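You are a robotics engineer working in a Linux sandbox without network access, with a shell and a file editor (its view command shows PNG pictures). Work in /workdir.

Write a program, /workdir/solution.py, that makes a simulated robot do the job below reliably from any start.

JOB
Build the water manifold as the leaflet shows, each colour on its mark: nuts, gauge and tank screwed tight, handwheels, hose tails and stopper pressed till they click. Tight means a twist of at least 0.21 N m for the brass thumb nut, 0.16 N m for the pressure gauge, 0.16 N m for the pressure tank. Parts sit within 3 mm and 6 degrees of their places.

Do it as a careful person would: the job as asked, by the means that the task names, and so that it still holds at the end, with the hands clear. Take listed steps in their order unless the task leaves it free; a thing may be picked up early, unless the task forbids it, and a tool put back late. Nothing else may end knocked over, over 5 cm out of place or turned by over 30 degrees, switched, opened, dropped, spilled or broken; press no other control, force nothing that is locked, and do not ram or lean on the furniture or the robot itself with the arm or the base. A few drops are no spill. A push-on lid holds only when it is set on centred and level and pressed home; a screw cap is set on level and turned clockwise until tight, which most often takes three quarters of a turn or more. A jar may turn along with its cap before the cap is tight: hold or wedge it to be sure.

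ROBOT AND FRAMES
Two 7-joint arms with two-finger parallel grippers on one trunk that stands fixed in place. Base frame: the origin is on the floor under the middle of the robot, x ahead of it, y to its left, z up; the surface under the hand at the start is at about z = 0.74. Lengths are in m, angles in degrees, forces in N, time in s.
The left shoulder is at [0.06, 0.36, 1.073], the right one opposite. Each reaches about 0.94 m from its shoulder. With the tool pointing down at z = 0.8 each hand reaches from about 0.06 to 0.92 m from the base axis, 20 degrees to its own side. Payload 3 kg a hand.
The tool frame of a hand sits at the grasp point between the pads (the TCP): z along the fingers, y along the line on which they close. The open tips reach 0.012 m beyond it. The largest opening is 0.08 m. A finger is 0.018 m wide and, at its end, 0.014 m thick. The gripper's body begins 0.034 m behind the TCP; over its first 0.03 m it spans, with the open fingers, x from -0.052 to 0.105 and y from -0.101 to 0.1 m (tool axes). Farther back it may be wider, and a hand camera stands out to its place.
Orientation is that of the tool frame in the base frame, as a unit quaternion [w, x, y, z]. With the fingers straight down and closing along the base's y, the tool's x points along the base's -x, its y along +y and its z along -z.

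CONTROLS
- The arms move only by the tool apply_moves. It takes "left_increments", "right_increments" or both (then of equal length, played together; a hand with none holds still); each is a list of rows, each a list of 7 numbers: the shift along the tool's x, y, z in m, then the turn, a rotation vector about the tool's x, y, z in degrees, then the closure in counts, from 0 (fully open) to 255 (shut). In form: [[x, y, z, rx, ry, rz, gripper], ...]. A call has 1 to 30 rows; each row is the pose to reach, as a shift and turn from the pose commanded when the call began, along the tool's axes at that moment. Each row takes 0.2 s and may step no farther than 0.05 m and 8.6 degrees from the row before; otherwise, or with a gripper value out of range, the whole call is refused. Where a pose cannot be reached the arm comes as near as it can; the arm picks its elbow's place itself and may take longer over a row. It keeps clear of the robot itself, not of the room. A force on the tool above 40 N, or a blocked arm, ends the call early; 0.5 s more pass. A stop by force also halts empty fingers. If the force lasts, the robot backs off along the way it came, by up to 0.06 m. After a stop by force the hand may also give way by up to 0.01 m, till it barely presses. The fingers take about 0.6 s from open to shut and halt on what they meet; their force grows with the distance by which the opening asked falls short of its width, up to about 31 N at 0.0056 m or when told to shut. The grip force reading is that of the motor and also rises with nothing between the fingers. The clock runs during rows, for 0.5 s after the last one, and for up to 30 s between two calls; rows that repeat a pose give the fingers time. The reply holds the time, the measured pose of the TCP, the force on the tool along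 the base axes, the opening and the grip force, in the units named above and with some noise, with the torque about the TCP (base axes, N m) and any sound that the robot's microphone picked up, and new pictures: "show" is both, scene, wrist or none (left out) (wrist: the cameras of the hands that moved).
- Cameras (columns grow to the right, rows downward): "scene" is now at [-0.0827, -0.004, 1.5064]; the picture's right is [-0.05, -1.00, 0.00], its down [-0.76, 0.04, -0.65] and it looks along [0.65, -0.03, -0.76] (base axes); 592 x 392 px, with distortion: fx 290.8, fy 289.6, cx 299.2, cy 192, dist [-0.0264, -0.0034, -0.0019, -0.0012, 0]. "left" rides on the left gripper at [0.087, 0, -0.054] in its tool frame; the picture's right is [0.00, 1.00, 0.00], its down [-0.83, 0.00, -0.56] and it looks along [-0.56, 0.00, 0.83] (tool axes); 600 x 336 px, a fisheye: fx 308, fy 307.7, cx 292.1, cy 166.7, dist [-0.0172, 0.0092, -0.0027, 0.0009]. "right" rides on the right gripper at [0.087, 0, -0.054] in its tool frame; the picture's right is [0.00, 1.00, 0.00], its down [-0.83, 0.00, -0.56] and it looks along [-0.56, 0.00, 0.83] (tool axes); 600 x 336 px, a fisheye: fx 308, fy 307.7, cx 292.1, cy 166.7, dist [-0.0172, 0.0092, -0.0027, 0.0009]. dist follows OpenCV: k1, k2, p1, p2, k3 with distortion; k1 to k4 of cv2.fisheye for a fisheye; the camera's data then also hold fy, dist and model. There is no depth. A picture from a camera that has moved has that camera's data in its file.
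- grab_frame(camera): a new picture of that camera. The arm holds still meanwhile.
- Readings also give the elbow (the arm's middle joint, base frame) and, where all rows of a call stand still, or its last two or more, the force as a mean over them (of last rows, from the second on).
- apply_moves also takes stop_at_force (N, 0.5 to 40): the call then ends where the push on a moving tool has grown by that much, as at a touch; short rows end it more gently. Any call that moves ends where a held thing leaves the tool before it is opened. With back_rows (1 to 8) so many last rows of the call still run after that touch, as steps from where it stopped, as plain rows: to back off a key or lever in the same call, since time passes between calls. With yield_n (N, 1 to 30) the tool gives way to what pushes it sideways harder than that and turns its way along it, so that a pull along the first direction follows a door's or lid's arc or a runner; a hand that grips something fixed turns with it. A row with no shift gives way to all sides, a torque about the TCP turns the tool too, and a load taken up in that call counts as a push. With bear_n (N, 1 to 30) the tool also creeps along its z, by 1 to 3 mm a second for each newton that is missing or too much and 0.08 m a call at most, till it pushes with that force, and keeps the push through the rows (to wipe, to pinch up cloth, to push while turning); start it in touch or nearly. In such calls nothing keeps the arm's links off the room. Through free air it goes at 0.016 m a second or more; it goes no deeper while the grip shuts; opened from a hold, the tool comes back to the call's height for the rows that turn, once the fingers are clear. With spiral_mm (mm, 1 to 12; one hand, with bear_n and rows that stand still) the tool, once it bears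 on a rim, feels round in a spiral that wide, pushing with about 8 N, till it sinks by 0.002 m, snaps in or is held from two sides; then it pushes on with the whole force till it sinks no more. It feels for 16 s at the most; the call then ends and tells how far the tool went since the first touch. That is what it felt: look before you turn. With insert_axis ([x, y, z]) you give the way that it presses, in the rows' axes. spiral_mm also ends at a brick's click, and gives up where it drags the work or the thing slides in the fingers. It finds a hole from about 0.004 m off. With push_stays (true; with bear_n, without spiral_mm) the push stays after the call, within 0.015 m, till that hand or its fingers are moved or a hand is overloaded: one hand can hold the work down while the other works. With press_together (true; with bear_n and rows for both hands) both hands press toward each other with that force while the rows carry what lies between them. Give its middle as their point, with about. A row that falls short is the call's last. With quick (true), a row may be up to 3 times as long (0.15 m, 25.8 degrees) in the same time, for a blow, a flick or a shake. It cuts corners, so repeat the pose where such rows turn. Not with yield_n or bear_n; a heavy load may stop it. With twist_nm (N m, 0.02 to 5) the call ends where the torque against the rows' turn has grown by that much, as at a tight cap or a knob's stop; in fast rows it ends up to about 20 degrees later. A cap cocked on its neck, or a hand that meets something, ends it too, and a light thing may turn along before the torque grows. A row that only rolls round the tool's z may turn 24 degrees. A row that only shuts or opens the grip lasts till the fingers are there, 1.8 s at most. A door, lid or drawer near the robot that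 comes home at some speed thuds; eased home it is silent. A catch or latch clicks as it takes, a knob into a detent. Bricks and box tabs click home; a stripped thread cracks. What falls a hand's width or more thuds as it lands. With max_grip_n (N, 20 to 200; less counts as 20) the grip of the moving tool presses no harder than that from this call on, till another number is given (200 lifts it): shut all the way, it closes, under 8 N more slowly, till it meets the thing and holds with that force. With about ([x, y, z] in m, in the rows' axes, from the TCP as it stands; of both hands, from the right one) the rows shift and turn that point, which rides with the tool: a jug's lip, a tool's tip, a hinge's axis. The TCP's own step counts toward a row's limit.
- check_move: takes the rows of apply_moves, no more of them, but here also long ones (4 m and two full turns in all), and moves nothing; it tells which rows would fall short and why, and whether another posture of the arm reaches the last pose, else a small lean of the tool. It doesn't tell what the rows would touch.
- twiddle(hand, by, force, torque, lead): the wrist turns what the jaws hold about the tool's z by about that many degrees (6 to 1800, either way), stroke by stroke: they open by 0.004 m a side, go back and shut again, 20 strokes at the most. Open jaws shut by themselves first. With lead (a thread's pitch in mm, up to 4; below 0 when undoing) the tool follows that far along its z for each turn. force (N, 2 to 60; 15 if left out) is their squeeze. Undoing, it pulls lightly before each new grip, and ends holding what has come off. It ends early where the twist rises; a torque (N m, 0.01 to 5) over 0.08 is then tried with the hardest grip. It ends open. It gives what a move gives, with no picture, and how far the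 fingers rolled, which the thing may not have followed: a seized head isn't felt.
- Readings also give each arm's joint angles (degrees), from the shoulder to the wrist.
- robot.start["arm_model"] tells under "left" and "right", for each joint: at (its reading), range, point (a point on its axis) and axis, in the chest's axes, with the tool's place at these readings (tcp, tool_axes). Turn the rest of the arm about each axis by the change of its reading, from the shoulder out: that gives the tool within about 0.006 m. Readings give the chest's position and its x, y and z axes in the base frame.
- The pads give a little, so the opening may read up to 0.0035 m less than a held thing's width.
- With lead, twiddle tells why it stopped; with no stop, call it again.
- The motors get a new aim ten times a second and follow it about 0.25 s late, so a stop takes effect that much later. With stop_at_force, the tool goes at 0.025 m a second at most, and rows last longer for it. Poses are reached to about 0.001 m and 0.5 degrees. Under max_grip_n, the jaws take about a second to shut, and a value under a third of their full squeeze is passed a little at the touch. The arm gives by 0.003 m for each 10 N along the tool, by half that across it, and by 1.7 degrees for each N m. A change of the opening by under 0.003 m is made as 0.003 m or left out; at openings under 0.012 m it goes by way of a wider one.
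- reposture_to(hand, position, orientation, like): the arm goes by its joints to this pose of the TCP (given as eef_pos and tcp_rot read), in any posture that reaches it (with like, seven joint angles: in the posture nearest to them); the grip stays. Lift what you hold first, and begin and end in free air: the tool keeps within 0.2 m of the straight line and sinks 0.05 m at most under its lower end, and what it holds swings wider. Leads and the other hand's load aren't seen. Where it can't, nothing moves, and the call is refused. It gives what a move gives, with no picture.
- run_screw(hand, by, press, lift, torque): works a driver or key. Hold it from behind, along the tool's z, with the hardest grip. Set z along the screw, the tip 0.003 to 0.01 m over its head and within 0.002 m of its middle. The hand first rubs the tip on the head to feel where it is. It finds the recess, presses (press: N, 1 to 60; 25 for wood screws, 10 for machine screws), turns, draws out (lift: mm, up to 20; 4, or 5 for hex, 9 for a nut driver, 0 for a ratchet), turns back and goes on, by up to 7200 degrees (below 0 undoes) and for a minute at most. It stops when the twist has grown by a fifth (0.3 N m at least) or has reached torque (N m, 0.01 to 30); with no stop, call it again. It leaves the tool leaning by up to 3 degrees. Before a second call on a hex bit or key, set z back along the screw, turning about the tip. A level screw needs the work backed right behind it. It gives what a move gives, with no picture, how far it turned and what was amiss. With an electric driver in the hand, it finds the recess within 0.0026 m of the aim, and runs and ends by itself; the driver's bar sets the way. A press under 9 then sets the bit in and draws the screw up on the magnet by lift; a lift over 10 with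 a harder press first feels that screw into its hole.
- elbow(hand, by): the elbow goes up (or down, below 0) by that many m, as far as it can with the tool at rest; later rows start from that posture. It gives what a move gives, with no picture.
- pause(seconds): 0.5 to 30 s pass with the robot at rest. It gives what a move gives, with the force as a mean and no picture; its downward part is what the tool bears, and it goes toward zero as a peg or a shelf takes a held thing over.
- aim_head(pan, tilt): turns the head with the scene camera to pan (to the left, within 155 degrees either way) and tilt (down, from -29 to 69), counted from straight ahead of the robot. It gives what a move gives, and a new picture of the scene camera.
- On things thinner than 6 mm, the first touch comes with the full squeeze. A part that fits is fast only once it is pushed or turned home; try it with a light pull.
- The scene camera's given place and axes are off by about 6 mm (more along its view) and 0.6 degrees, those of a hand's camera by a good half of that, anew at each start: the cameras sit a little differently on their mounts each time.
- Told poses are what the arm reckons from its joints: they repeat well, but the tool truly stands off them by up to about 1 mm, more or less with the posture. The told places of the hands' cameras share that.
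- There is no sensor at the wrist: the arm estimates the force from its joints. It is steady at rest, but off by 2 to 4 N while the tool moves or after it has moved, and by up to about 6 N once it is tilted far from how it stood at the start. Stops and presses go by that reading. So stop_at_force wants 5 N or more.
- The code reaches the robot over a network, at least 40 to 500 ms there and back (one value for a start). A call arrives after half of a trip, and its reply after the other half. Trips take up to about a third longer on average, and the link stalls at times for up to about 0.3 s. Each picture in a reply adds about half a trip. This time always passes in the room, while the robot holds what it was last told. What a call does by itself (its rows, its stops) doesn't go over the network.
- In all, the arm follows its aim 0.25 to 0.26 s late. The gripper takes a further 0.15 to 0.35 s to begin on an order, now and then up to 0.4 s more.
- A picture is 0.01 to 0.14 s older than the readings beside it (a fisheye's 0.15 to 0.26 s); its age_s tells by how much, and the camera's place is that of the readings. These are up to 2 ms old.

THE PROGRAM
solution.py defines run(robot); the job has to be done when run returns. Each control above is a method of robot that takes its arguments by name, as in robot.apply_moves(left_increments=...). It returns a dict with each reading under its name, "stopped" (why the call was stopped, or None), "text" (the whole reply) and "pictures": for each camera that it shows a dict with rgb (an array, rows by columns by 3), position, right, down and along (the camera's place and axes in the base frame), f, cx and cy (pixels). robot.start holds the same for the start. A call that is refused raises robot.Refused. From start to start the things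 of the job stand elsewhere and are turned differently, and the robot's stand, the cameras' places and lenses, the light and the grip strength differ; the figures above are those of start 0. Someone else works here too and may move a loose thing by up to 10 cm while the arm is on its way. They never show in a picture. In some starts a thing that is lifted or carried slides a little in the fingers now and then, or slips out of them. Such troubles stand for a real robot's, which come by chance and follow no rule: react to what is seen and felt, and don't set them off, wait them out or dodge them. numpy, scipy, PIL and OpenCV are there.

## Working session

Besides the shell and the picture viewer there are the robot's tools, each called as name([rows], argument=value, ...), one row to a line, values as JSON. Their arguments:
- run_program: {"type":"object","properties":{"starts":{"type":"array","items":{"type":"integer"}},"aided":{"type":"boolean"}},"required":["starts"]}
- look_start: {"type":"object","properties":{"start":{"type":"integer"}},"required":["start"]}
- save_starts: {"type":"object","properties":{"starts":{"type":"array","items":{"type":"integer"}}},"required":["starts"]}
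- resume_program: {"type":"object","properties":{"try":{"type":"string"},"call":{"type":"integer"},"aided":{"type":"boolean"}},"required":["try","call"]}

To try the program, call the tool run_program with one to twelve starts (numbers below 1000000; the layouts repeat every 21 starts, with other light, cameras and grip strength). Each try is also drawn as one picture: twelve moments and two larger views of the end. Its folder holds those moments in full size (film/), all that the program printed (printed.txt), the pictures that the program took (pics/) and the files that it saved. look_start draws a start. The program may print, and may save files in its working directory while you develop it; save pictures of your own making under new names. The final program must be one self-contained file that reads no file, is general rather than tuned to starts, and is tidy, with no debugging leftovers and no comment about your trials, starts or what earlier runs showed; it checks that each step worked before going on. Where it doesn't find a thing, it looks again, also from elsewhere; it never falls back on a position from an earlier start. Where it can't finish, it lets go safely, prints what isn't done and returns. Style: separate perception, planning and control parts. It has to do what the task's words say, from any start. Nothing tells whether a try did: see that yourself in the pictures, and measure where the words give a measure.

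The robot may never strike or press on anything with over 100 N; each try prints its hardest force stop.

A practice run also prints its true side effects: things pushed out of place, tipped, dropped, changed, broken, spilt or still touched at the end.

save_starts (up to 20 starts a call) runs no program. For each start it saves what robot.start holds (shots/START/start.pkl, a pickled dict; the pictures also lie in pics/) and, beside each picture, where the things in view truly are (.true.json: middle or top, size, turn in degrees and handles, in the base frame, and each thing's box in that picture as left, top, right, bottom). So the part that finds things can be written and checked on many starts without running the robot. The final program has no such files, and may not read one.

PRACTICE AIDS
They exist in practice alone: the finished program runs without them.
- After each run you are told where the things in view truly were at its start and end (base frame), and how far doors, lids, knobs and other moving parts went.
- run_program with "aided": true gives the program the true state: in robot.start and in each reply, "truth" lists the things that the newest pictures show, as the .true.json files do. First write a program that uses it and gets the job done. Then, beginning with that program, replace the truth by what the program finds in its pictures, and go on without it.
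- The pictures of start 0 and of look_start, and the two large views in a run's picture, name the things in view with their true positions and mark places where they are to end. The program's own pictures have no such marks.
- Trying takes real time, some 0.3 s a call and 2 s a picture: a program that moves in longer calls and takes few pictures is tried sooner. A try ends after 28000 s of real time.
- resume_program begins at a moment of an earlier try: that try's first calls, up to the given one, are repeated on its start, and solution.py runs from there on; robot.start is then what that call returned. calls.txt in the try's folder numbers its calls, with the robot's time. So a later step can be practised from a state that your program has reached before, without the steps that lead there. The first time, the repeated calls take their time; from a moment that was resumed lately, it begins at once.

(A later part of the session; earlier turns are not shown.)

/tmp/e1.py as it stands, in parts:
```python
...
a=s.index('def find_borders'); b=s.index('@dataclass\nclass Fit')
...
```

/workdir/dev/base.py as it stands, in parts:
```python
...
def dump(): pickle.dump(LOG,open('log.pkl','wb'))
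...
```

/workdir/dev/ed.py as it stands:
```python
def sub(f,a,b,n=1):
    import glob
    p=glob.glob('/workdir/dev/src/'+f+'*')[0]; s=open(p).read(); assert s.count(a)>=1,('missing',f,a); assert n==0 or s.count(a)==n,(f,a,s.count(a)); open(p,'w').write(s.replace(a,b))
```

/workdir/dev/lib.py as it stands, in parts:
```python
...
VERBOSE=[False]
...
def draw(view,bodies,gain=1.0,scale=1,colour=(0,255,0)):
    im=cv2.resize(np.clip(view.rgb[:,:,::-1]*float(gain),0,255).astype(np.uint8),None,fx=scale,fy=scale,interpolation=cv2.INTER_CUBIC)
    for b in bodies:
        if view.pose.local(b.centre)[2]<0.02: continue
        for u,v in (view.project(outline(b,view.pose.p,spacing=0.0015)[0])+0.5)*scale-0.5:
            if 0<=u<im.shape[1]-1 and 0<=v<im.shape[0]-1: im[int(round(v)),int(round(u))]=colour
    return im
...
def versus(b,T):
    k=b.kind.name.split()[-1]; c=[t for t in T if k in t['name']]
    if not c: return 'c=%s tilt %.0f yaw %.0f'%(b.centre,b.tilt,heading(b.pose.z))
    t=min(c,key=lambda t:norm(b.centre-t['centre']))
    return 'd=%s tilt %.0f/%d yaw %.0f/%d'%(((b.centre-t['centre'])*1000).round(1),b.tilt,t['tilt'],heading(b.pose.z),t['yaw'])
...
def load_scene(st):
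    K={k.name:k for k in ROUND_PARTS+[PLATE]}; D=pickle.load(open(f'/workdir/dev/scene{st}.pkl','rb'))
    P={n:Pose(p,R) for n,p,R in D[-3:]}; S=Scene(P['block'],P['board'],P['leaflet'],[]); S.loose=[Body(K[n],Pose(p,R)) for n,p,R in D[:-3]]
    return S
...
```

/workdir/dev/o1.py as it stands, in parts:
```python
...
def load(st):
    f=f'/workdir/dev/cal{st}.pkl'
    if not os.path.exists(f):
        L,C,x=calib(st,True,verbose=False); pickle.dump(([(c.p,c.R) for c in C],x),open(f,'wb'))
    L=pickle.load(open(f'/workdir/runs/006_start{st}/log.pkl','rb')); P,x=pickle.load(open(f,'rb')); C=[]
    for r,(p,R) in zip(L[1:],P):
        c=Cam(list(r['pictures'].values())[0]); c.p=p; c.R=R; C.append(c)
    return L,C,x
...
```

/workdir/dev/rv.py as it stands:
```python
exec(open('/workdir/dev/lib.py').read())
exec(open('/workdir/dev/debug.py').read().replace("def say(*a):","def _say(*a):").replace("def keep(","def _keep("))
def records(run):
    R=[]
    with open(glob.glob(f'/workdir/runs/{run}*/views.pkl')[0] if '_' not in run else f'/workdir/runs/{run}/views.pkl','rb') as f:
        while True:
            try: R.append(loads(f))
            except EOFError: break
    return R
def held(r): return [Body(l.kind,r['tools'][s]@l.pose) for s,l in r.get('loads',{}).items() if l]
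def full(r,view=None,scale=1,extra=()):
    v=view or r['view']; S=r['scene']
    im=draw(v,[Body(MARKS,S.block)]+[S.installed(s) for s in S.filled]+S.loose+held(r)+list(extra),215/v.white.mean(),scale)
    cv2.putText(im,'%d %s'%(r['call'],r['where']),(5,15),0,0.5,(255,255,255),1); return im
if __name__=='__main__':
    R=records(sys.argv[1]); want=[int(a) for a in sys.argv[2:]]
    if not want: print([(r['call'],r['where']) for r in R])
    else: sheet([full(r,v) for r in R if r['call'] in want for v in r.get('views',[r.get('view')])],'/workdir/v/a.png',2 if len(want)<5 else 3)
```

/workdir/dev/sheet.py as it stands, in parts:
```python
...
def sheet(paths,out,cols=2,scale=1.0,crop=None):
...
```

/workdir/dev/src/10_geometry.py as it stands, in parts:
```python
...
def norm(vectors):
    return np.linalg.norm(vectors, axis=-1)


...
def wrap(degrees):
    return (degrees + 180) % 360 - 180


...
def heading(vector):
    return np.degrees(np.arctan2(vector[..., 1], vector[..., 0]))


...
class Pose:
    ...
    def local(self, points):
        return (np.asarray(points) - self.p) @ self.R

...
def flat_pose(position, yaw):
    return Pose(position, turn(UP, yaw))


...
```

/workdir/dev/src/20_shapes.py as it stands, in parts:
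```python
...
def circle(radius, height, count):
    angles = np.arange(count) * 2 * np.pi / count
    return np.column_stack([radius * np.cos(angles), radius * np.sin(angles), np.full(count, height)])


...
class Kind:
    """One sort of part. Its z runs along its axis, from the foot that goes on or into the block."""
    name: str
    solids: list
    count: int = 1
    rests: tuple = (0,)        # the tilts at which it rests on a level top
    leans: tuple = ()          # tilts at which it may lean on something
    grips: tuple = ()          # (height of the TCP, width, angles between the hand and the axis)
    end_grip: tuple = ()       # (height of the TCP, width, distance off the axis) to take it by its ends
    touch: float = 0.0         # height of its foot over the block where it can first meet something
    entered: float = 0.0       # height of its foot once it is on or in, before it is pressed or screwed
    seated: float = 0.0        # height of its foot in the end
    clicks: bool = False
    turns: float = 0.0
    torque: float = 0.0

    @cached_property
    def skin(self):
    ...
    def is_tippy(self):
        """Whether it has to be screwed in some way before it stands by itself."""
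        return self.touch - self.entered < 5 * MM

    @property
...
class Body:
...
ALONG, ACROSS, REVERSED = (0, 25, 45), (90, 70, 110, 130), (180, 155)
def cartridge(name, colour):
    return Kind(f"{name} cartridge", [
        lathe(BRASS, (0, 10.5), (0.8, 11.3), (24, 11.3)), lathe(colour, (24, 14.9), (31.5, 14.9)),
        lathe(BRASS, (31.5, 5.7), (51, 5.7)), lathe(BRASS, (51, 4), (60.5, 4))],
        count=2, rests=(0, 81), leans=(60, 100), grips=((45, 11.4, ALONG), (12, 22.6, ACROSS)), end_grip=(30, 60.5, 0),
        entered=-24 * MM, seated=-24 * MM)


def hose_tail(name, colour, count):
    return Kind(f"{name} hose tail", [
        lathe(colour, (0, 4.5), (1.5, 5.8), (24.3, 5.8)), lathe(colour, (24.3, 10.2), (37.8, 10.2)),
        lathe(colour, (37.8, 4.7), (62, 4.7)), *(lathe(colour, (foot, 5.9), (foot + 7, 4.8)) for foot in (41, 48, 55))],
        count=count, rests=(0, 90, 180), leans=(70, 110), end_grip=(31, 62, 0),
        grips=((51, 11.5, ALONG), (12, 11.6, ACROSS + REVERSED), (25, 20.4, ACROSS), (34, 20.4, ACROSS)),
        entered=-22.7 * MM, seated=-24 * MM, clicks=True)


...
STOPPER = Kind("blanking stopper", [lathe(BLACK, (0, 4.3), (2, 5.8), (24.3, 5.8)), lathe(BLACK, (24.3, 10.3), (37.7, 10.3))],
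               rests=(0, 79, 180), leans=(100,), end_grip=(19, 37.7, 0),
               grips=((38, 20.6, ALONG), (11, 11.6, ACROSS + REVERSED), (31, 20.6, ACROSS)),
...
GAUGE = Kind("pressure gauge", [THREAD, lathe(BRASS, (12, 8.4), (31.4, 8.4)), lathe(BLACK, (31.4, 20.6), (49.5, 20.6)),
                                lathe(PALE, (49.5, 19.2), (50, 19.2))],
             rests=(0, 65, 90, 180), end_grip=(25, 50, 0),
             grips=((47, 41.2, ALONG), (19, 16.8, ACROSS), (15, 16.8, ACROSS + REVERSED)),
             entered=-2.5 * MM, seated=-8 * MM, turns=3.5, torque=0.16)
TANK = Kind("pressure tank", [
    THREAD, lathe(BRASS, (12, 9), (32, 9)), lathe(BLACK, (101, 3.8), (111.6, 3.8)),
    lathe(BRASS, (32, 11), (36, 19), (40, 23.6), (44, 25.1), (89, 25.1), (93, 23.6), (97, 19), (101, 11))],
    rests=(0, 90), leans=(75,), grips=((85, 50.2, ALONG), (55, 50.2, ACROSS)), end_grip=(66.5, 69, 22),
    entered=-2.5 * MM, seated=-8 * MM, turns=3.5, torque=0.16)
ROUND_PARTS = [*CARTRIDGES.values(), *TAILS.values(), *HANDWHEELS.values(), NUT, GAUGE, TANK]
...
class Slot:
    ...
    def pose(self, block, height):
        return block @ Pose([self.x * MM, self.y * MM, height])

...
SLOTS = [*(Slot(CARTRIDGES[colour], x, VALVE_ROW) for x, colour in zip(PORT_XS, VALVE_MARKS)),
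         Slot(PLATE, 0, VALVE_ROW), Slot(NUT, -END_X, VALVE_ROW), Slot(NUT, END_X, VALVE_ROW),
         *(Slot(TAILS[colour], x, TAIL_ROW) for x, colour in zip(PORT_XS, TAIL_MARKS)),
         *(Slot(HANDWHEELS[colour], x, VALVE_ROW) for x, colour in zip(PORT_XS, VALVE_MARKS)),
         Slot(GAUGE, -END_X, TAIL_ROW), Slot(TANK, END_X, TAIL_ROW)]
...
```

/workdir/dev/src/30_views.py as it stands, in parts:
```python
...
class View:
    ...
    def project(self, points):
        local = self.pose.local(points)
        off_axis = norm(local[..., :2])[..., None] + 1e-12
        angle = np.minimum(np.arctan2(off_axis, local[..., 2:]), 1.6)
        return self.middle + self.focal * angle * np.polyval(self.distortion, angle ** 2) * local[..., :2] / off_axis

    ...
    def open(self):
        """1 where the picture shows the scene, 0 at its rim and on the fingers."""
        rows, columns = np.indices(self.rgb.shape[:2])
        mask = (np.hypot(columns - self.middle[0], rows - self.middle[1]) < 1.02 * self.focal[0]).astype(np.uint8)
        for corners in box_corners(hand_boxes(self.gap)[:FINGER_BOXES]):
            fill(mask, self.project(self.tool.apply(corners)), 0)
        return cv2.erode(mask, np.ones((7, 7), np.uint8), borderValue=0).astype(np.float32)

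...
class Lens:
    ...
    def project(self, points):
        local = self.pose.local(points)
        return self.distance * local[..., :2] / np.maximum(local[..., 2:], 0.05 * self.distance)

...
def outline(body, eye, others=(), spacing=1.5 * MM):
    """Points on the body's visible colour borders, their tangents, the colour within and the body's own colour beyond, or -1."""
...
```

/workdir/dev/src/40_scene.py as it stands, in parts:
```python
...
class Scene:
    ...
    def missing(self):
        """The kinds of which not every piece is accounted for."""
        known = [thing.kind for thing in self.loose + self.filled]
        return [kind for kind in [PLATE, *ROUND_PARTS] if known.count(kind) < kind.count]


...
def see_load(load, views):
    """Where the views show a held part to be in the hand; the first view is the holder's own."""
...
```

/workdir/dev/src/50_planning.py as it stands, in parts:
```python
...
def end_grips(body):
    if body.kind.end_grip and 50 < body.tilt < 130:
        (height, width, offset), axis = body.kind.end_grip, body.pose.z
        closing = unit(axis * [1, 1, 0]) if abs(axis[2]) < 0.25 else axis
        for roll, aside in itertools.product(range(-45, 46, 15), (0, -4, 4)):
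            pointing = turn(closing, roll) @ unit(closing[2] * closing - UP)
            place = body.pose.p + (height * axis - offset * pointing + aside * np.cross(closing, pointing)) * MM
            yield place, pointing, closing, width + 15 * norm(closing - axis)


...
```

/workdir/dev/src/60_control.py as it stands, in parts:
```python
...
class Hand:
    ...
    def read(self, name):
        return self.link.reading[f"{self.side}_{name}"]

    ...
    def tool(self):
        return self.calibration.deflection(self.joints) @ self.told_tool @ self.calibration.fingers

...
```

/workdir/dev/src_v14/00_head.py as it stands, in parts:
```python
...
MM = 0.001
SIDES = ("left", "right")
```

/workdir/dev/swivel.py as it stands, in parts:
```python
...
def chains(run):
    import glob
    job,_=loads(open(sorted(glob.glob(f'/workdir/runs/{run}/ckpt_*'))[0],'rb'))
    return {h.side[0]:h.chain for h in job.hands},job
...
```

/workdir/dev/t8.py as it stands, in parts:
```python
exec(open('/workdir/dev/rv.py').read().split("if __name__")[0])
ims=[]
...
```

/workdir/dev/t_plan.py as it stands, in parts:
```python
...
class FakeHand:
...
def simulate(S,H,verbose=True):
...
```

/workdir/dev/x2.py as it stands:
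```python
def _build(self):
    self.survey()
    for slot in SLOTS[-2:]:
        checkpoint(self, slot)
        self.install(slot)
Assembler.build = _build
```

View /workdir/v/a.png

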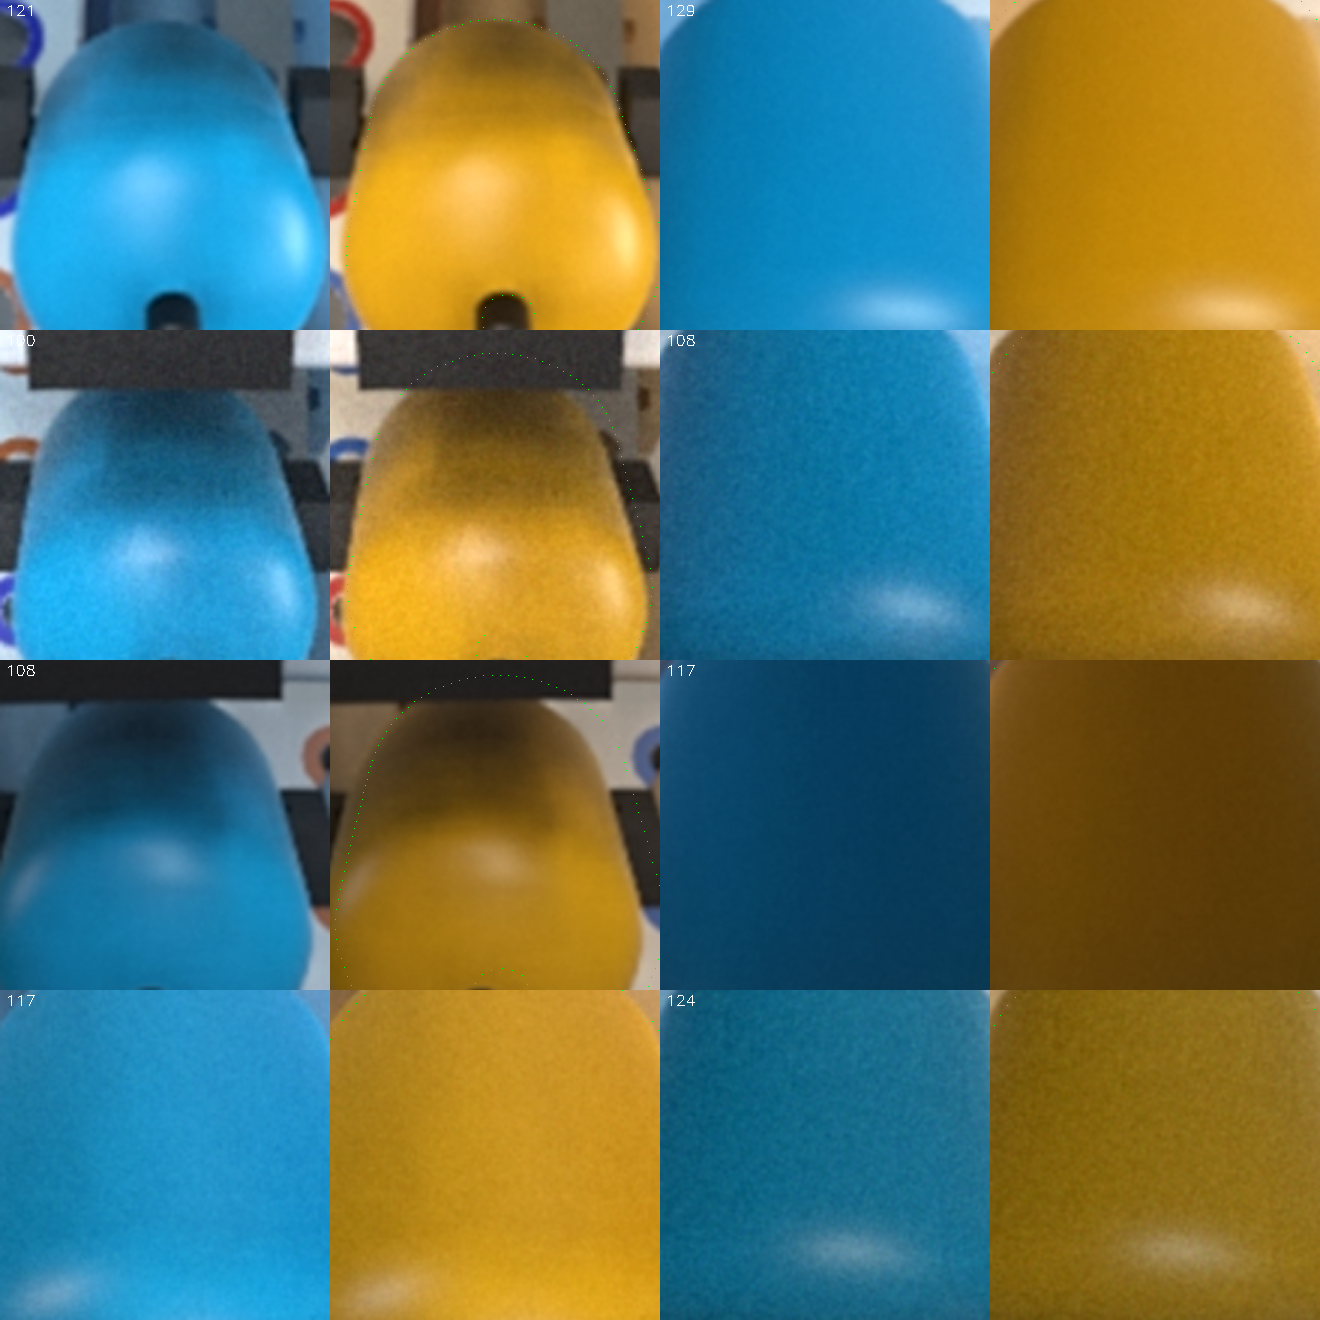

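```bash
cd /workdir; export OMP_NUM_THREADS=1; cat > dev/show_load.py <<'EOF'
exec(open('/workdir/dev/rv.py').read().split("if __name__")[0])
VERBOSE[0]=True
def pane(r,prev=None):
    v=r['view']; s=[s for s,l in r['loads'].items() if l][0]; load=r['loads'][s]
    views=[v] if v.side==s else [prev['view'],v]
    new=see_load(load,views); b=Body(load.kind,views[0].tool@new.pose)
    px=v.project(b.skin); c=((px.min(0)+px.max(0))/2).astype(int); size=int(np.clip(np.ptp(px,axis=0).max()+24,70,330)); scale=max(1,round(430/size))
    x0=int(np.clip(c[0]-size//2,0,600-size)); y0=int(np.clip(c[1]-size//2,0,336-size))
    im=draw(v,[],215/v.white.mean(),scale)
    for u,w in (v.project(outline(b,v.pose.p,spacing=0.0015)[0])+0.5)*scale-0.5: cv2.circle(im,(int(round(u)),int(round(w))),1,(0,255,0),-1)
    o=cv2.resize(im[y0*scale:(y0+size)*scale,x0*scale:(x0+size)*scale],(430,430))
    cv2.putText(o,'%d'%r['call'],(5,15),0,0.5,(255,255,255),1)
    return o
if __name__=='__main__':
    ims=[]
    for arg in sys.argv[1:]:
        run,cs=arg.split(':'); R=records(run)
        ims+=[pane(r,R[i-1]) for i,r in enumerate(R) if r['call'] in map(int,cs.split(',')) and 'view' in r and held(r)]
    sheet(ims,'/workdir/v/a.png',3)
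EOF
python3 dev/show_load.py 016_start12:121,129 016_start2:100,108 016_start14:108,117 016_start8:108,117 016_start11:124
```

```text
load pressure tank firm 0.46 slid 0.49 ag 0.70 n 148 was [54.63  0.    6.27] [-1.    0.    0.05] is [54.72 -0.53  7.79] [-1.   -0.    0.03]
load pressure tank firm 0.71 slid 0.50 ag 0.62 n 45 was [-0.07  0.   85.33] [-0. -0. -1.] is [-0.4   1.17 85.49] [-0.05 -0.03 -1.  ]
load pressure tank firm 0.63 slid 0.64 ag 0.51 n 99 was [55.18  0.   -1.91] [-1.    0.    0.03] is [53.09 -2.12  0.35] [-1.    0.01  0.04]
load pressure tank firm 0.55 slid 0.59 ag 0.58 n 42 was [-0.82 -0.   84.47] [-0.  0. -1.] is [-0.84 -2.3  85.04] [ 0.01  0.01 -1.  ]
load pressure tank firm 0.64 slid 0.64 ag 0.52 n 105 was [54.96  0.   -2.36] [-1.   -0.    0.03] is [54.63 -3.1  -0.14] [-1.    0.    0.03]
load pressure tank firm 0.67 slid 0.64 ag 0.40 n 29 was [-0.82 -0.   84.9 ] [ 0.  0. -1.] is [-0.91  0.7  84.86] [ 0.  0. -1.]
load pressure tank firm 0.47 slid 0.45 ag 0.84 n 201 was [-53.85   0.    -9.97] [0.94 0.   0.34] is [-56.75   1.22  -8.22] [ 0.95 -0.    0.32]
load pressure tank firm 0.48 slid 0.44 ag 0.72 n 63 was [ 0.04  0.   85.14] [ 0.  0. -1.] is [ 0.44 -1.33 84.74] [-0.    0.01 -1.  ]
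load pressure tank firm 0.57 slid 0.70 ag 0.52 n 46 was [ 0.08 -0.   84.47] [-0. -0. -1.] is [ 2.85 -0.07 85.33] [-0.02  0.   -1.  ]
```

View /workdir/v/a.png

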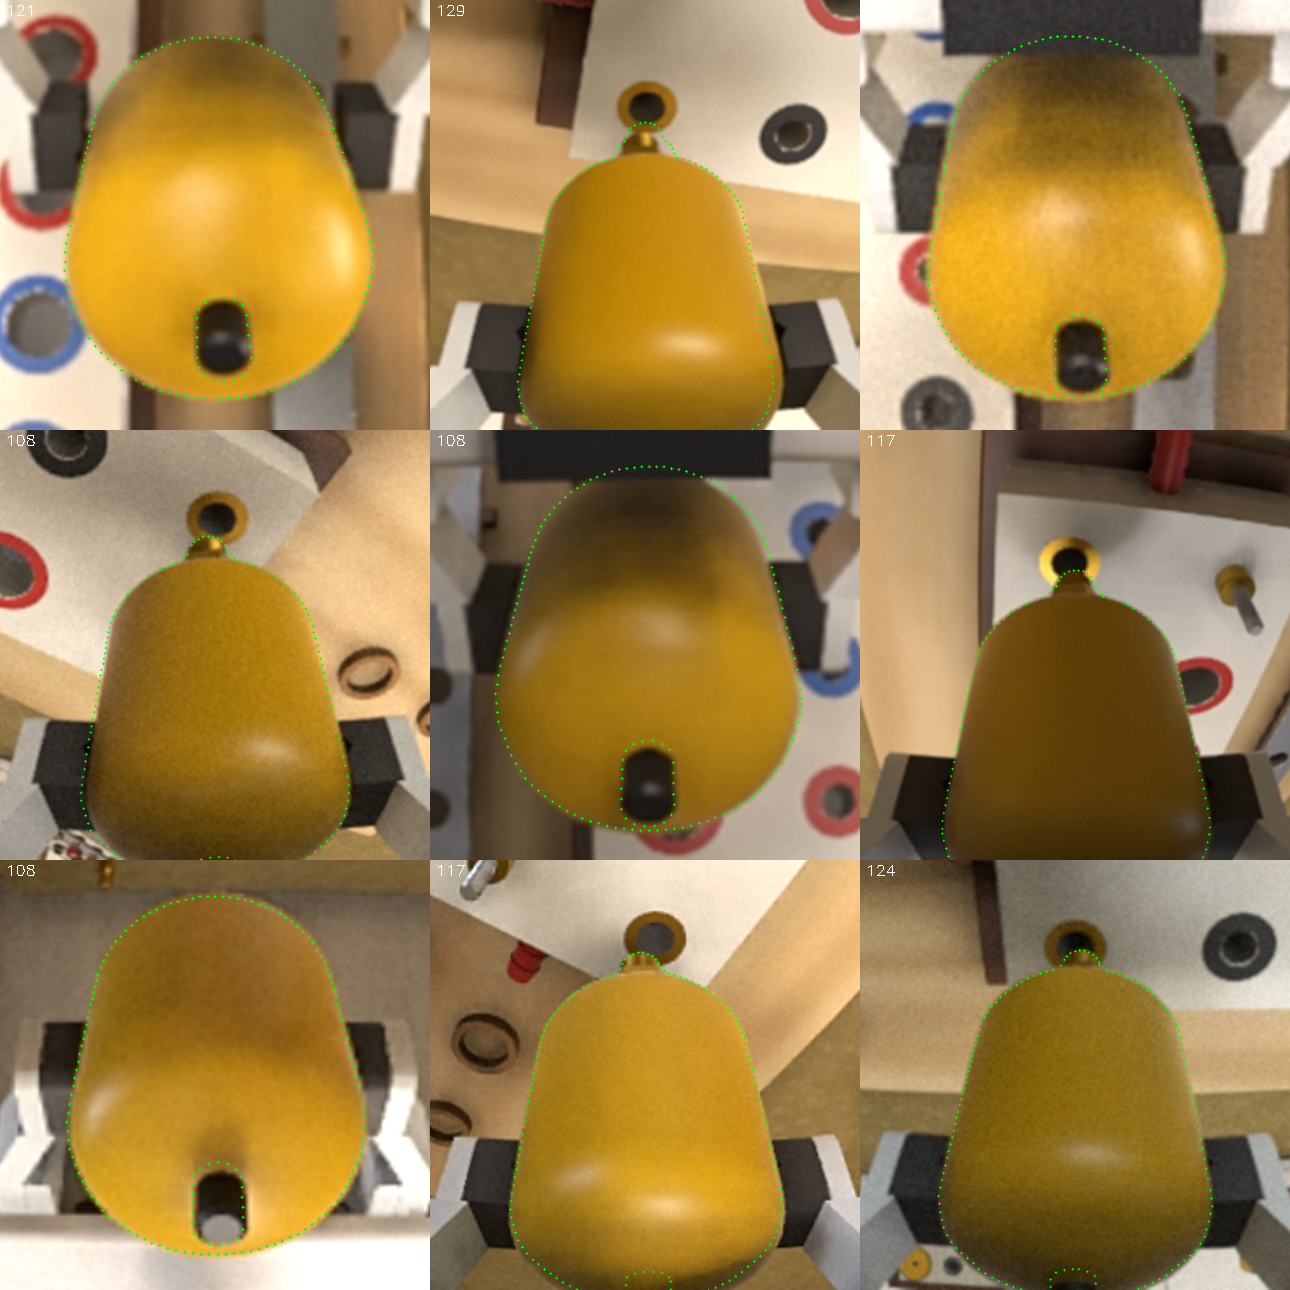

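```bash
cd /workdir; export OMP_NUM_THREADS=1
cat > dev/t_new.py <<'EOF'
"""t_new.py RUN... : first survey against truth; saves dev/scene<layout>.pkl if missing"""
exec(open('/workdir/dev/rv.py').read().split("if __name__")[0])
for run in sys.argv[1:]:
    r=records(run)[0]; S=r['scene']; st=int(run.split('start')[1])%21
    T=[t for t in (r['truth'] or [])]
    out=[]
    S0=pickle.load(open(f'/workdir/shots/{st}/start.pkl','rb')) if os.path.exists(f'/workdir/shots/{st}/start.pkl') else None
    import json
    TT={}
    for f in glob.glob(f'/workdir/shots/{st}/pics/*.true.json'):
        d=json.load(open(f)); d=d if isinstance(d,list) else d.get('things',d)
        for t in d: TT[(t['name'],tuple(t['centre']))]=t
    T=list(TT.values())
    print('==',run,'missing',[k.name for k in S.missing()])
    for b in S.loose:
        s=versus(b,T); k=b.kind.name.split()[-1]; c=[t for t in T if k in t['name']]
        if c:
            t=min(c,key=lambda t:norm(b.centre-t['centre']))
            if norm(b.centre-t['centre'])<0.003 and abs(b.tilt-t['tilt'])<8: continue
        print('   ',b.kind.name,s)
    f=f'/workdir/dev/scene{st}.pkl'
    if not os.path.exists(f): pickle.dump([(b.kind.name,b.pose.p,b.pose.R) for b in S.loose]+[(n,p.p,p.R) for n,p in (('block',S.block),('board',S.board),('leaflet',S.leaflet))],open(f,'wb'))
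EOF
python3 dev/t_new.py 016_start{2,8,9,11,12,14}
```

```text
== 016_start2 missing ['red cartridge']
    pressure tank c=[ 0.67 -0.18  0.77] tilt 92 yaw 165
    pressure gauge c=[ 0.69 -0.    0.77] tilt 0 yaw 143
    red handwheel d=[ 47.7 113.6  -0.2] tilt 175/0 yaw -119/-32
== 016_start8 missing []
    pressure tank c=[ 0.64 -0.13  0.76] tilt 90 yaw -70
    pressure gauge c=[0.58 0.26 0.77] tilt 0 yaw -35
    red handwheel d=[181.8  18.9  19.6] tilt 172/0 yaw 168/133
== 016_start9 missing []
    pressure tank c=[ 0.73 -0.24  0.77] tilt 91 yaw 132
    pressure gauge c=[ 0.79 -0.1   0.75] tilt 66 yaw 5
== 016_start11 missing []
    pressure tank c=[ 0.63 -0.15  0.77] tilt 91 yaw -164
    pressure gauge c=[0.62 0.07 0.77] tilt 0 yaw 122
== 016_start12 missing []
    pressure tank c=[ 0.72 -0.17  0.76] tilt 90 yaw 109
    pressure gauge c=[0.67 0.16 0.76] tilt 0 yaw 66
== 016_start14 missing []
    pressure tank c=[ 0.58 -0.03  0.77] tilt 91 yaw -125
    pressure gauge c=[0.63 0.3  0.76] tilt 0 yaw -28
    thumb nut d=[-2.9  1.  -0.3] tilt 0/0 yaw -26/32
    red cartridge d=[-3.2  1.2 -0.2] tilt 83/81 yaw 1/88
```

```bash
cd /workdir; cat > /tmp/e.py <<'EOF'
exec(open('/workdir/dev/ed.py').read())
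sub('20','''             entered=-2.5 * MM, seated=-8 * MM, turns=3.5, torque=0.16)
TANK''','''             entered=-7.5 * MM, seated=-12 * MM, turns=3.0, torque=0.16)
TANK''')
sub('20','''grips=((85, 50.2, ALONG), (55, 50.2, ACROSS)), end_grip=(66.5, 69, 22),
    entered=-2.5 * MM, seated=-8 * MM, turns=3.5, torque=0.16)''','''grips=((85, 50.2, ALONG), (55, 50.2, ACROSS)),
    entered=-7.5 * MM, seated=-12 * MM, turns=3.0, torque=0.16)''')
sub('20','''    end_grip: tuple = ()       # (height of the TCP, width, distance off the axis) to take it by its ends
''','''    flat_ends: bool = False    # whether the fingers can take it by its ends
''')
sub('20','end_grip=(30, 60.5, 0),','flat_ends=True,')
sub('20','end_grip=(31, 62, 0),','flat_ends=True,')
sub('20','end_grip=(19, 37.7, 0),','flat_ends=True,')
sub('20','end_grip=(25, 50, 0),','flat_ends=True,')
sub('20','''        """Whether it has to be screwed in some way before it stands by itself."""
        return self.touch - self.entered < 5 * MM
''','''        """Whether it has to be screwed in some way before it stands firm."""
        return self.turns > 0 and self.entered < 0
''')
sub('50','''    if body.kind.end_grip and 50 < body.tilt < 130:
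        (height, width, offset), axis = body.kind.end_grip, body.pose.z
''','''    if body.kind.flat_ends and 50 < body.tilt < 130:
        axis = body.pose.z
''')
sub('50','''            place = body.pose.p + (height * axis - offset * pointing + aside * np.cross(closing, pointing)) * MM
            yield place, pointing, closing, width + 15 * norm(closing - axis)
''','''            place = body.centre + aside * MM * np.cross(closing, pointing)
            yield place, pointing, closing, body.kind.length / MM + 15 * norm(closing - axis)
''')
EOF
python3 /tmp/e.py
cat > dev/t_last.py <<'EOF'
exec(open('/workdir/dev/t_plan.py').read().split("if __name__")[0])
ALL=SLOTS[:]
for st in map(int,sys.argv[1:]):
    S=load_scene(st); C=chains(pickle.load(open(f'/workdir/shots/{st}/start.pkl','rb'))); H=[FakeHand(k,C[k]) for k in SIDES]
    S.loose=[b for b in S.loose if b.kind in (GAUGE,TANK)]; S.filled=ALL[:-2]; SLOTS[:]=ALL[-2:]
    print('==',st); t=time.time(); print('  ',simulate(S,H,True),'%.0fs'%(time.time()-t))
EOF
export OMP_NUM_THREADS=1; (python3 dev/t_last.py 0 1 2 3 4 5 6 7 8 > /tmp/o1 2>&1 &) ; python3 dev/t_last.py 9 10 11 12 13 14 15 16 > /tmp/o2 2>&1; sleep 8; cat /tmp/o1 /tmp/o2 | cut -c1-420
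```

```text
== 0
  pressure gauge   0.3s pick  t0 slant 0 L (0.72 0.07 0.787) spin -45 tilt 0 open 57 cost 3 | seat L (0.58 0.13 0.838) spin -42 tilt 0 open 55 cost 0
  pressure tank    2.7s pick  t92 slant 92 R (0.69 -0.35 0.774) spin 35 tilt 0 open 66 cost 24 | over R (0.47 0.00 0.950) spin 90 tilt 46 open 60 cost 0 > L (0.47 0.02 0.971) spin 90 tilt 46 open 64 cost 0 | seat L (0.59 -0.14 0.876) spin 17 tilt 0 open 64 cost 5
   {'ho': 1, 'relay': 0, 'fail': [], 'rows': 70} 3s
== 1
  pressure gauge   0.3s pick  t0 slant 0 L (0.70 0.32 0.796) spin -30 tilt 0 open 57 cost 3 | seat L (0.61 0.16 0.838) spin -40 tilt 0 open 55 cost 1
  pressure tank    2.8s pick  t91 slant 91 R (0.77 -0.27 0.765) spin -21 tilt 0 open 66 cost 24 | over R (0.49 0.00 0.950) spin 90 tilt 46 open 60 cost 0 > L (0.49 0.02 0.971) spin 90 tilt 46 open 64 cost 0 | seat L (0.61 -0.11 0.876) spin 17 tilt 0 open 64 cost 4
   {'ho': 1, 'relay': 0, 'fail': [], 'rows': 75} 3s
== 2
  pressure gauge   2.8s pick  t0 slant 0 R (0.69 -0.00 0.796) spin 135 tilt 0 open 57 cost 5 | seat R (0.52 -0.16 0.838) spin 129 tilt 0 open 55 cost 1
  pressure tank    5.2s pick  t92 slant 92 R (0.67 -0.18 0.774) spin 165 tilt 0 open 66 cost 24 | over R (0.47 0.00 0.950) spin 90 tilt 46 open 60 cost 0 > L (0.47 0.02 0.971) spin 90 tilt 46 open 64 cost 0 | seat L (0.52 0.11 0.876) spin 34 tilt 0 open 64 cost 0
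   {'ho': 1, 'relay': 0, 'fail': [], 'rows': 75} 8s
== 3
  pressure gauge   0.2s pick  t0 slant 0 L (0.59 0.17 0.796) spin -45 tilt 0 open 57 cost 3 | seat L (0.48 0.17 0.839) spin -46 tilt 0 open 55 cost 0
      path leaves the reach right [ 0.59 -0.09  0.8 ] [0.42 0.   0.95] [1 1 0 0 0 0 1 1 1 1 1 1 1 1 1 1] [  33.   15.    0.  132.   35.   27. -205.]
  pressure tank    6.2s pick  t91 slant 91 R (0.59 -0.09 0.773) spin -146 tilt 0 open 66 cost 24 | over R (0.42 0.00 0.950) spin 90 tilt 46 open 60 cost 0 > L (0.42 0.02 0.971) spin 90 tilt 46 open 64 cost 0 | seat L (0.49 -0.09 0.877) spin 6 tilt 0 open 64 cost 3
   {'ho': 1, 'relay': 0, 'fail': [], 'rows': 79} 6s
== 4
  pressure gauge   0.3s pick  t0 slant 0 L (0.72 0.09 0.796) spin -45 tilt 0 open 57 cost 3 | seat L (0.64 0.02 0.838) spin -46 tilt 0 open 55 cost 0
  pressure tank    5.5s pick  t90 slant 90 R (0.74 -0.12 0.774) spin 50 tilt 0 open 66 cost 63 | rest t90 R (0.54 0.16 0.774) spin 90 tilt 0 open 60 cost 6 | pick  t90 slant 90 L (0.54 0.16 0.774) spin -90 tilt 0 open 66 cost 26 | over L (0.50 0.00 0.950) spin -90 tilt 45 open 60 cost 0 > R (0.50 -0.02 0.971) spin -90 tilt 45 open 64 cost 0 | seat R (0.64 -0.24 0.876) spin 90 tilt 0 open 64 cost 2
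   {'ho': 1, 'relay': 1, 'fail': [], 'rows': 100} 6s
== 5
  pressure gauge   0.3s pick  t0 slant 0 L (0.65 0.27 0.796) spin -30 tilt 0 open 57 cost 3 | seat L (0.55 0.15 0.838) spin -39 tilt 0 open 55 cost 1
  pressure tank    4.9s pick  t92 slant 90 R (0.64 -0.15 0.778) spin -72 tilt 2 open 66 cost 27 | over R (0.43 0.00 0.950) spin 90 tilt 45 open 60 cost 0 > L (0.43 0.02 0.969) spin 90 tilt 45 open 64 cost 0 | seat L (0.55 -0.12 0.876) spin 12 tilt 0 open 64 cost 4
   {'ho': 1, 'relay': 0, 'fail': [], 'rows': 76} 5s
== 6
  pressure gauge   0.5s pick  t0 slant 0 L (0.76 0.02 0.787) spin -45 tilt 0 open 57 cost 5 | seat L (0.58 -0.21 0.838) spin -63 tilt 0 open 55 cost 7
    [(array([ 0.81, -0.2 ,  0.76]), np.float64(90.00001984525626), np.float64(88.51371123561314))]
  pressure tank    1.7s NO GRIP
   {'ho': 0, 'relay': 0, 'fail': ['pressure tank'], 'rows': 27} 2s
== 7
  pressure gauge   0.4s pick  t0 slant 0 L (0.74 0.22 0.796) spin -30 tilt 0 open 57 cost 3 | seat L (0.64 0.08 0.838) spin -48 tilt 0 open 55 cost 1
  pressure tank    5.2s pick  t90 slant 90 R (0.80 -0.08 0.767) spin -45 tilt 15 open 66 cost 32 | over R (0.50 0.00 0.950) spin 90 tilt 45 open 60 cost 0 > L (0.50 0.02 0.970) spin 90 tilt 45 open 64 cost 0 | seat L (0.64 -0.19 0.876) spin 15 tilt 0 open 64 cost 7
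   {'ho': 1, 'relay': 0, 'fail': [], 'rows': 75} 6s
== 8
  pressure gauge   0.3s pick  t0 slant 0 L (0.58 0.26 0.796) spin -30 tilt 0 open 57 cost 3 | seat L (0.49 0.12 0.838) spin -50 tilt 0 open 55 cost 1
    [(array([ 0.64, -0.13,  0.76]), np.float64(90.00024245621229), np.float64(-70.25587709283198))]
  pressure tank    4.4s NO GRIP
   {'ho': 0, 'relay': 0, 'fail': ['pressure tank'], 'rows': 16} 5s
== 9
  pressure gauge   20.1s pick  t66 slant 90 R (0.78 -0.10 0.758) spin -175 tilt 24 open 33 cost 73 | rest t90 R (0.48 0.00 0.773) spin 180 tilt 0 open 27 cost 1 | pick  t90 slant 90 R (0.48 0.00 0.770) spin -0 tilt 0 open 33 cost 24 | over R (0.50 0.00 0.950) spin 90 tilt 45 open 27 cost 0 > L (0.50 0.02 0.973) spin 90 tilt 45 open 55 cost 0 | seat L (0.64 -0.04 0.839) spin 29 tilt 0 open 55 cost 2
  pressure tank    10.0s pick  t91 slant 91 R (0.74 -0.23 0.774) spin 132 tilt 0 open 66 cost 64 | rest t90 R (0.54 0.09 0.774) spin 90 tilt 1 open 60 cost 65 | pick  t90 slant 110 L (0.54 0.09 0.774) spin -90 tilt 20 open 66 cost 31 | over L (0.50 0.00 0.950) spin 90 tilt 55 open 60 cost 3 > R (0.50 -0.03 0.969) spin 90 tilt 55 open 64 cost 3 | seat R (0.65 -0.31 0.880) spin 132 tilt 0 open 64 cost 1
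   {'ho': 2, 'relay': 2, 'fail': [], 'rows': 179} 30s
== 10
  pressure gauge   0.3s pick  t0 slant 0 L (0.74 0.22 0.787) spin -30 tilt 0 open 57 cost 4 | seat L (0.59 0.08 0.839) spin -47 tilt 0 open 55 cost 1
  pressure tank    3.5s pick  t91 slant 91 R (0.70 -0.07 0.773) spin 122 tilt 0 open 66 cost 24 | over R (0.47 0.00 0.950) spin 90 tilt 46 open 60 cost 0 > L (0.47 0.02 0.971) spin 90 tilt 46 open 64 cost 0 | seat L (0.59 -0.19 0.877) spin 20 tilt 0 open 64 cost 7
   {'ho': 1, 'relay': 0, 'fail': [], 'rows': 75} 4s
== 11
  pressure gauge   0.3s pick  t0 slant 0 L (0.62 0.07 0.796) spin -45 tilt 0 open 57 cost 3 | seat L (0.54 0.02 0.839) spin -48 tilt 0 open 55 cost 0
      path leaves the reach left [0.42 0.02 0.97] [ 0.54 -0.24  0.9 ] [1 1 1 1 0 1 1 1 1 1 1 1 1 1] [ 47.  16.   0. 120.  31.  31. 103.]
  pressure tank    5.0s pick  t91 slant 91 R (0.63 -0.15 0.773) spin -164 tilt 0 open 66 cost 25 | over R (0.42 0.00 0.950) spin 90 tilt 46 open 60 cost 0 > L (0.42 0.02 0.971) spin 90 tilt 46 open 64 cost 0 | seat L (0.54 -0.24 0.877) spin 9 tilt 0 open 64 cost 8
   {'ho': 1, 'relay': 0, 'fail': [], 'rows': 81} 5s
== 12
  pressure gauge   0.3s pick  t0 slant 0 L (0.67 0.16 0.787) spin -45 tilt 0 open 57 cost 3 | seat L (0.54 0.12 0.838) spin -47 tilt 0 open 55 cost 0
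    [(array([ 0.72, -0.17,  0.76]), np.float64(90.21548136103316), np.float64(108.95598472706389))]
  pressure tank    5.0s NO GRIP
   {'ho': 0, 'relay': 0, 'fail': ['pressure tank'], 'rows': 19} 5s
== 13
  pressure gauge   0.7s pick  t0 slant 0 L (0.77 0.10 0.787) spin -45 tilt 0 open 57 cost 6 | seat L (0.54 -0.28 0.838) spin -69 tilt 0 open 55 cost 10
  pressure tank    2.5s pick  t91 slant 110 R (0.62 -0.39 0.772) spin -7 tilt 19 open 66 cost 30 | over R (0.47 0.00 0.950) spin -90 tilt 55 open 60 cost 3 > L (0.47 0.03 0.969) spin -90 tilt 55 open 64 cost 3 | seat L (0.59 -0.01 0.879) spin -54 tilt 0 open 64 cost 2
   {'ho': 1, 'relay': 0, 'fail': [], 'rows': 84} 3s
== 14
  pressure gauge   0.3s pick  t0 slant 0 L (0.63 0.30 0.787) spin -30 tilt 0 open 57 cost 4 | seat L (0.48 0.13 0.838) spin -46 tilt 0 open 55 cost 1
  pressure tank    5.0s pick  t91 slant 91 L (0.58 -0.03 0.778) spin -125 tilt 15 open 66 cost 31 | over L (0.42 0.00 0.950) spin -90 tilt 46 open 60 cost 0 > R (0.42 -0.02 0.968) spin -90 tilt 46 open 64 cost 0 | seat R (0.49 -0.14 0.876) spin 95 tilt 0 open 64 cost 2
   {'ho': 1, 'relay': 0, 'fail': [], 'rows': 77} 5s
== 15
  pressure gauge   0.2s pick  t0 slant 0 L (0.57 0.11 0.796) spin -45 tilt 0 open 57 cost 3 | seat L (0.54 -0.02 0.838) spin -60 tilt 0 open 55 cost 1
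  pressure tank    7.3s pick  t92 slant 92 R (0.59 -0.38 0.772) spin -65 tilt 0 open 66 cost 63 | rest t90 R (0.43 0.12 0.774) spin 90 tilt 2 open 60 cost 7 | pick  t90 slant 90 L (0.43 0.12 0.774) spin -90 tilt 0 open 66 cost 26 | over L (0.42 0.00 0.950) spin -90 tilt 45 open 60 cost 0 > R (0.42 -0.02 0.971) spin -90 tilt 45 open 64 cost 0 | seat R (0.54 -0.29 0.876) spin 89 tilt 0 open 64 cost 2
   {'ho': 1, 'relay': 1, 'fail': [], 'rows': 107} 8s
== 16
  pressure gauge   0.3s pick  t0 slant 0 L (0.55 0.18 0.796) spin -45 tilt 0 open 57 cost 3 | seat L (0.47 0.11 0.838) spin -47 tilt 0 open 55 cost 0
  pressure tank    4.3s pick  t90 slant 90 L (0.59 -0.01 0.774) spin -121 tilt 0 open 66 cost 23 | over L (0.42 0.00 0.950) spin -90 tilt 45 open 60 cost 0 > R (0.42 -0.02 0.971) spin -90 tilt 45 open 64 cost 0 | seat R (0.47 -0.16 0.876) spin 105 tilt 0 open 64 cost 2
   {'ho': 1, 'relay': 0, 'fail': [], 'rows': 69} 5s
```

```bash
cd /workdir; export OMP_NUM_THREADS=1; cat dev/t_why.py; cat > /tmp/a.py <<'EOF'
exec(open('/workdir/dev/t_plan.py').read().split("if __name__")[0])
for st in (0,1,2,3,4,5,6,7,8,9,10,11,12,13,14,15,16):
    S=load_scene(st); b=[b for b in S.loose if b.kind is TANK][0]; g=[b for b in S.loose if b.kind is GAUGE][0]
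    L=flat_pose(S.leaflet.p,heading(S.leaflet.x))
    print(st,'block',(S.block.p*1000).round(),'yaw %.0f'%heading(S.block.x),'| in board: block',(S.board.local(S.block.p)*1000).round()[:2],'tank',(S.board.local(b.centre)*1000).round()[:2],'yaw %.0f'%wrap(heading(b.pose.z)-heading(S.board.x)),'gauge',(S.board.local(g.centre)*1000).round()[:2],'leaflet',(S.board.local(L.p)*1000).round()[:2],'yaw %.0f'%wrap(heading(L.x)-heading(S.board.x)),'tank-leaflet %.0f'%(L.local(b.centre)[1]*1000))
EOF
python3 /tmp/a.py
```

```text
exec(open('/workdir/dev/t_plan.py').read().split("if __name__")[0])
import collections
def setup(st,upto):
    S=load_scene(st); C=chains(pickle.load(open(f'/workdir/shots/{st}/start.pkl','rb'))); H=[FakeHand(k,C[k]) for k in SIDES]
    for slot in SLOTS:
        if upto in slot.kind.name: break
        S.filled.append(slot); S.loose.remove(next(b for b in S.loose if b.kind is slot.kind))
    return S,H,Planner(S,H)
def top(S,body,tools=(),half=0.13,size=400):
    im=np.full((size,size,3),90,np.uint8); c=body.centre
    def uv(p): return np.column_stack([size/2-(p[:,1]-c[1])/half*size/2,size/2-(p[:,0]-c[0])/half*size/2]).astype(int)
    for b in S.bodies()+[Body(BOARD_RIM,S.board)]:
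        for so in b.kind.solids:
            P=b.pose.apply(so.skin); P=P[P[:,2]<0.86]
            for u,v in uv(P): 
                if 0<=u<size and 0<=v<size: cv2.circle(im,(u,v),1,[int(x) for x in COL[so.colour]] if so.colour!=GREY else (200,200,200),-1)
    for t,o in tools:
        for cs in box_corners(hand_boxes(o)[[0,3,6,10]]): cv2.polylines(im,[cv2.convexHull(uv(t.apply(cs)).astype(np.int32))],True,(0,255,0))
    return im
def why(S,H,P,body):
    print(body.kind.name,body.centre,'tilt %.0f yaw %.0f'%(body.tilt,heading(body.pose.z)),'low %.1f'%((body.skin[:,2]-S.floor(body.skin)).min()*1000),'under',[o.kind.name for o in S.loose if o is not body and lies_on(o,body)])
    O=Obstacles(S,body); aims=[Aim(h,t,w) for t,w in grip_poses(body) for h in H]; R=P.within_reach(aims); print('  poses',len(aims),'in reach',len(R)); rows=[]
    for a in R:
        best=max((O.room(a.tool.backed(b*MM),swept_hand(opening_for(a.opening,5*MM))),b) for b in (0,2,4,6,7.5)); t=a.tool.backed(best[1]*MM); load=Load(body.kind,t.inverse()@body.pose,a.opening)
        rows.append((best[0],a.hand.side[0],round(angle_between(load.pose.z,-UP)),round(slant_of(t)),round(a.opening*1000),best[1],pinches_cleanly(load),round(O.room(t,hand_boxes(a.opening)[:6])*1000,1),t))
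    rows.sort(key=lambda r:-r[0])
    for r in [r for r in rows if r[6]][:3]+[r for r in rows if not r[6]][:2]: print('   room %.1f'%(r[0]*1000),*r[1:8])
    g=P.grip(body); print('  ->',g and desc(g))
    return top(S,body,[(g.tool,g.opening)] if g else [])
if __name__=='__main__':
    ims=[]
    for st,name,p in eval(sys.argv[1]):
        S,H,P=setup(st,name); S0=load_scene(st); b=min((b for b in S.loose if name in b.kind.name),key=lambda b:norm(b.centre[:2]-p)); print('==',st,end=' '); ims.append(why(S,H,P,b))
    sheet(ims,'/workdir/v/a.png',4)
0 block [556.  -8. 799.] yaw -90 | in board: block [ 0. 17.] tank [341. 150.] yaw 125 gauge [-75. 180.] leaflet [ 19. 238.] yaw -0 tank-leaflet -88
1 block [580.  24. 799.] yaw -90 | in board: block [ 0. 18.] tank [296. 201.] yaw 69 gauge [-299.  135.] leaflet [-41. 212.] yaw 1 tank-leaflet -16
2 block [550. -25. 799.] yaw 92 | in board: block [25. 12.] tank [175. 139.] yaw -103 gauge [ -4. 149.] leaflet [-100.  243.] yaw 12 tank-leaflet -157
3 block [455.  41. 799.] yaw -90 | in board: block [ 0. 17.] tank [133. 150.] yaw -57 gauge [-133.  155.] leaflet [-105.  241.] yaw -2 tank-leaflet -84
4 block [ 606. -110.  799.] yaw -90 | in board: block [ 0. 17.] tank [ 12. 152.] yaw -40 gauge [-195.  132.] leaflet [-11. 236.] yaw -4 tank-leaflet -82
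5 block [518.  11. 799.] yaw -90 | in board: block [-0. 17.] tank [163. 136.] yaw 18 gauge [-259.  152.] leaflet [-49. 238.] yaw 12 tank-leaflet -142
6 block [621. -84. 799.] yaw 83 | in board: block [-24.  32.] tank [ 90. 225.] yaw 178 gauge [-129.  176.] leaflet [-69. 250.] yaw -1 tank-leaflet -20
7 block [608. -59. 799.] yaw -90 | in board: block [ 0. 17.] tank [ 19. 208.] yaw 45 gauge [-274.  146.] leaflet [  9. 247.] yaw 5 tank-leaflet -39
8 block [456.  -9. 799.] yaw -90 | in board: block [ 0. 17.] tank [124. 197.] yaw 20 gauge [-267.  140.] leaflet [-32. 239.] yaw -3 tank-leaflet -33
9 block [ 615. -176.  799.] yaw -89 | in board: block [-0. 17.] tank [ 58. 136.] yaw -138 gauge [-75. 188.] leaflet [ 70. 245.] yaw 8 tank-leaflet -107
10 block [556. -58. 799.] yaw -90 | in board: block [ 0. 17.] tank [ 15. 158.] yaw -148 gauge [-279.  198.] leaflet [-68. 250.] yaw -4 tank-leaflet -86
11 block [ 506. -109.  799.] yaw -90 | in board: block [ 1. 17.] tank [ 40. 143.] yaw -74 gauge [-180.  130.] leaflet [ 83. 241.] yaw 4 tank-leaflet -95
12 block [508. -11. 799.] yaw -90 | in board: block [ 0. 18.] tank [164. 229.] yaw -161 gauge [-167.  176.] leaflet [-10. 251.] yaw -1 tank-leaflet -19
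13 block [ 595. -151.  799.] yaw 80 | in board: block [-8. 55.] tank [236.  80.] yaw -97 gauge [-256.  230.] leaflet [ 64. 251.] yaw 2 tank-leaflet -177
14 block [455.  -9. 799.] yaw -90 | in board: block [-0. 17.] tank [ 22. 137.] yaw -35 gauge [-313.  193.] leaflet [ 18. 250.] yaw 0 tank-leaflet -113
15 block [ 509. -155.  799.] yaw -89 | in board: block [ 1. 17.] tank [231.  93.] yaw -156 gauge [-268.   78.] leaflet [ 53. 229.] yaw -11 tank-leaflet -100
16 block [444. -24. 799.] yaw -90 | in board: block [-0. 17.] tank [-17. 159.] yaw -31 gauge [-209.  126.] leaflet [ 30. 266.] yaw -7 tank-leaflet -112
```

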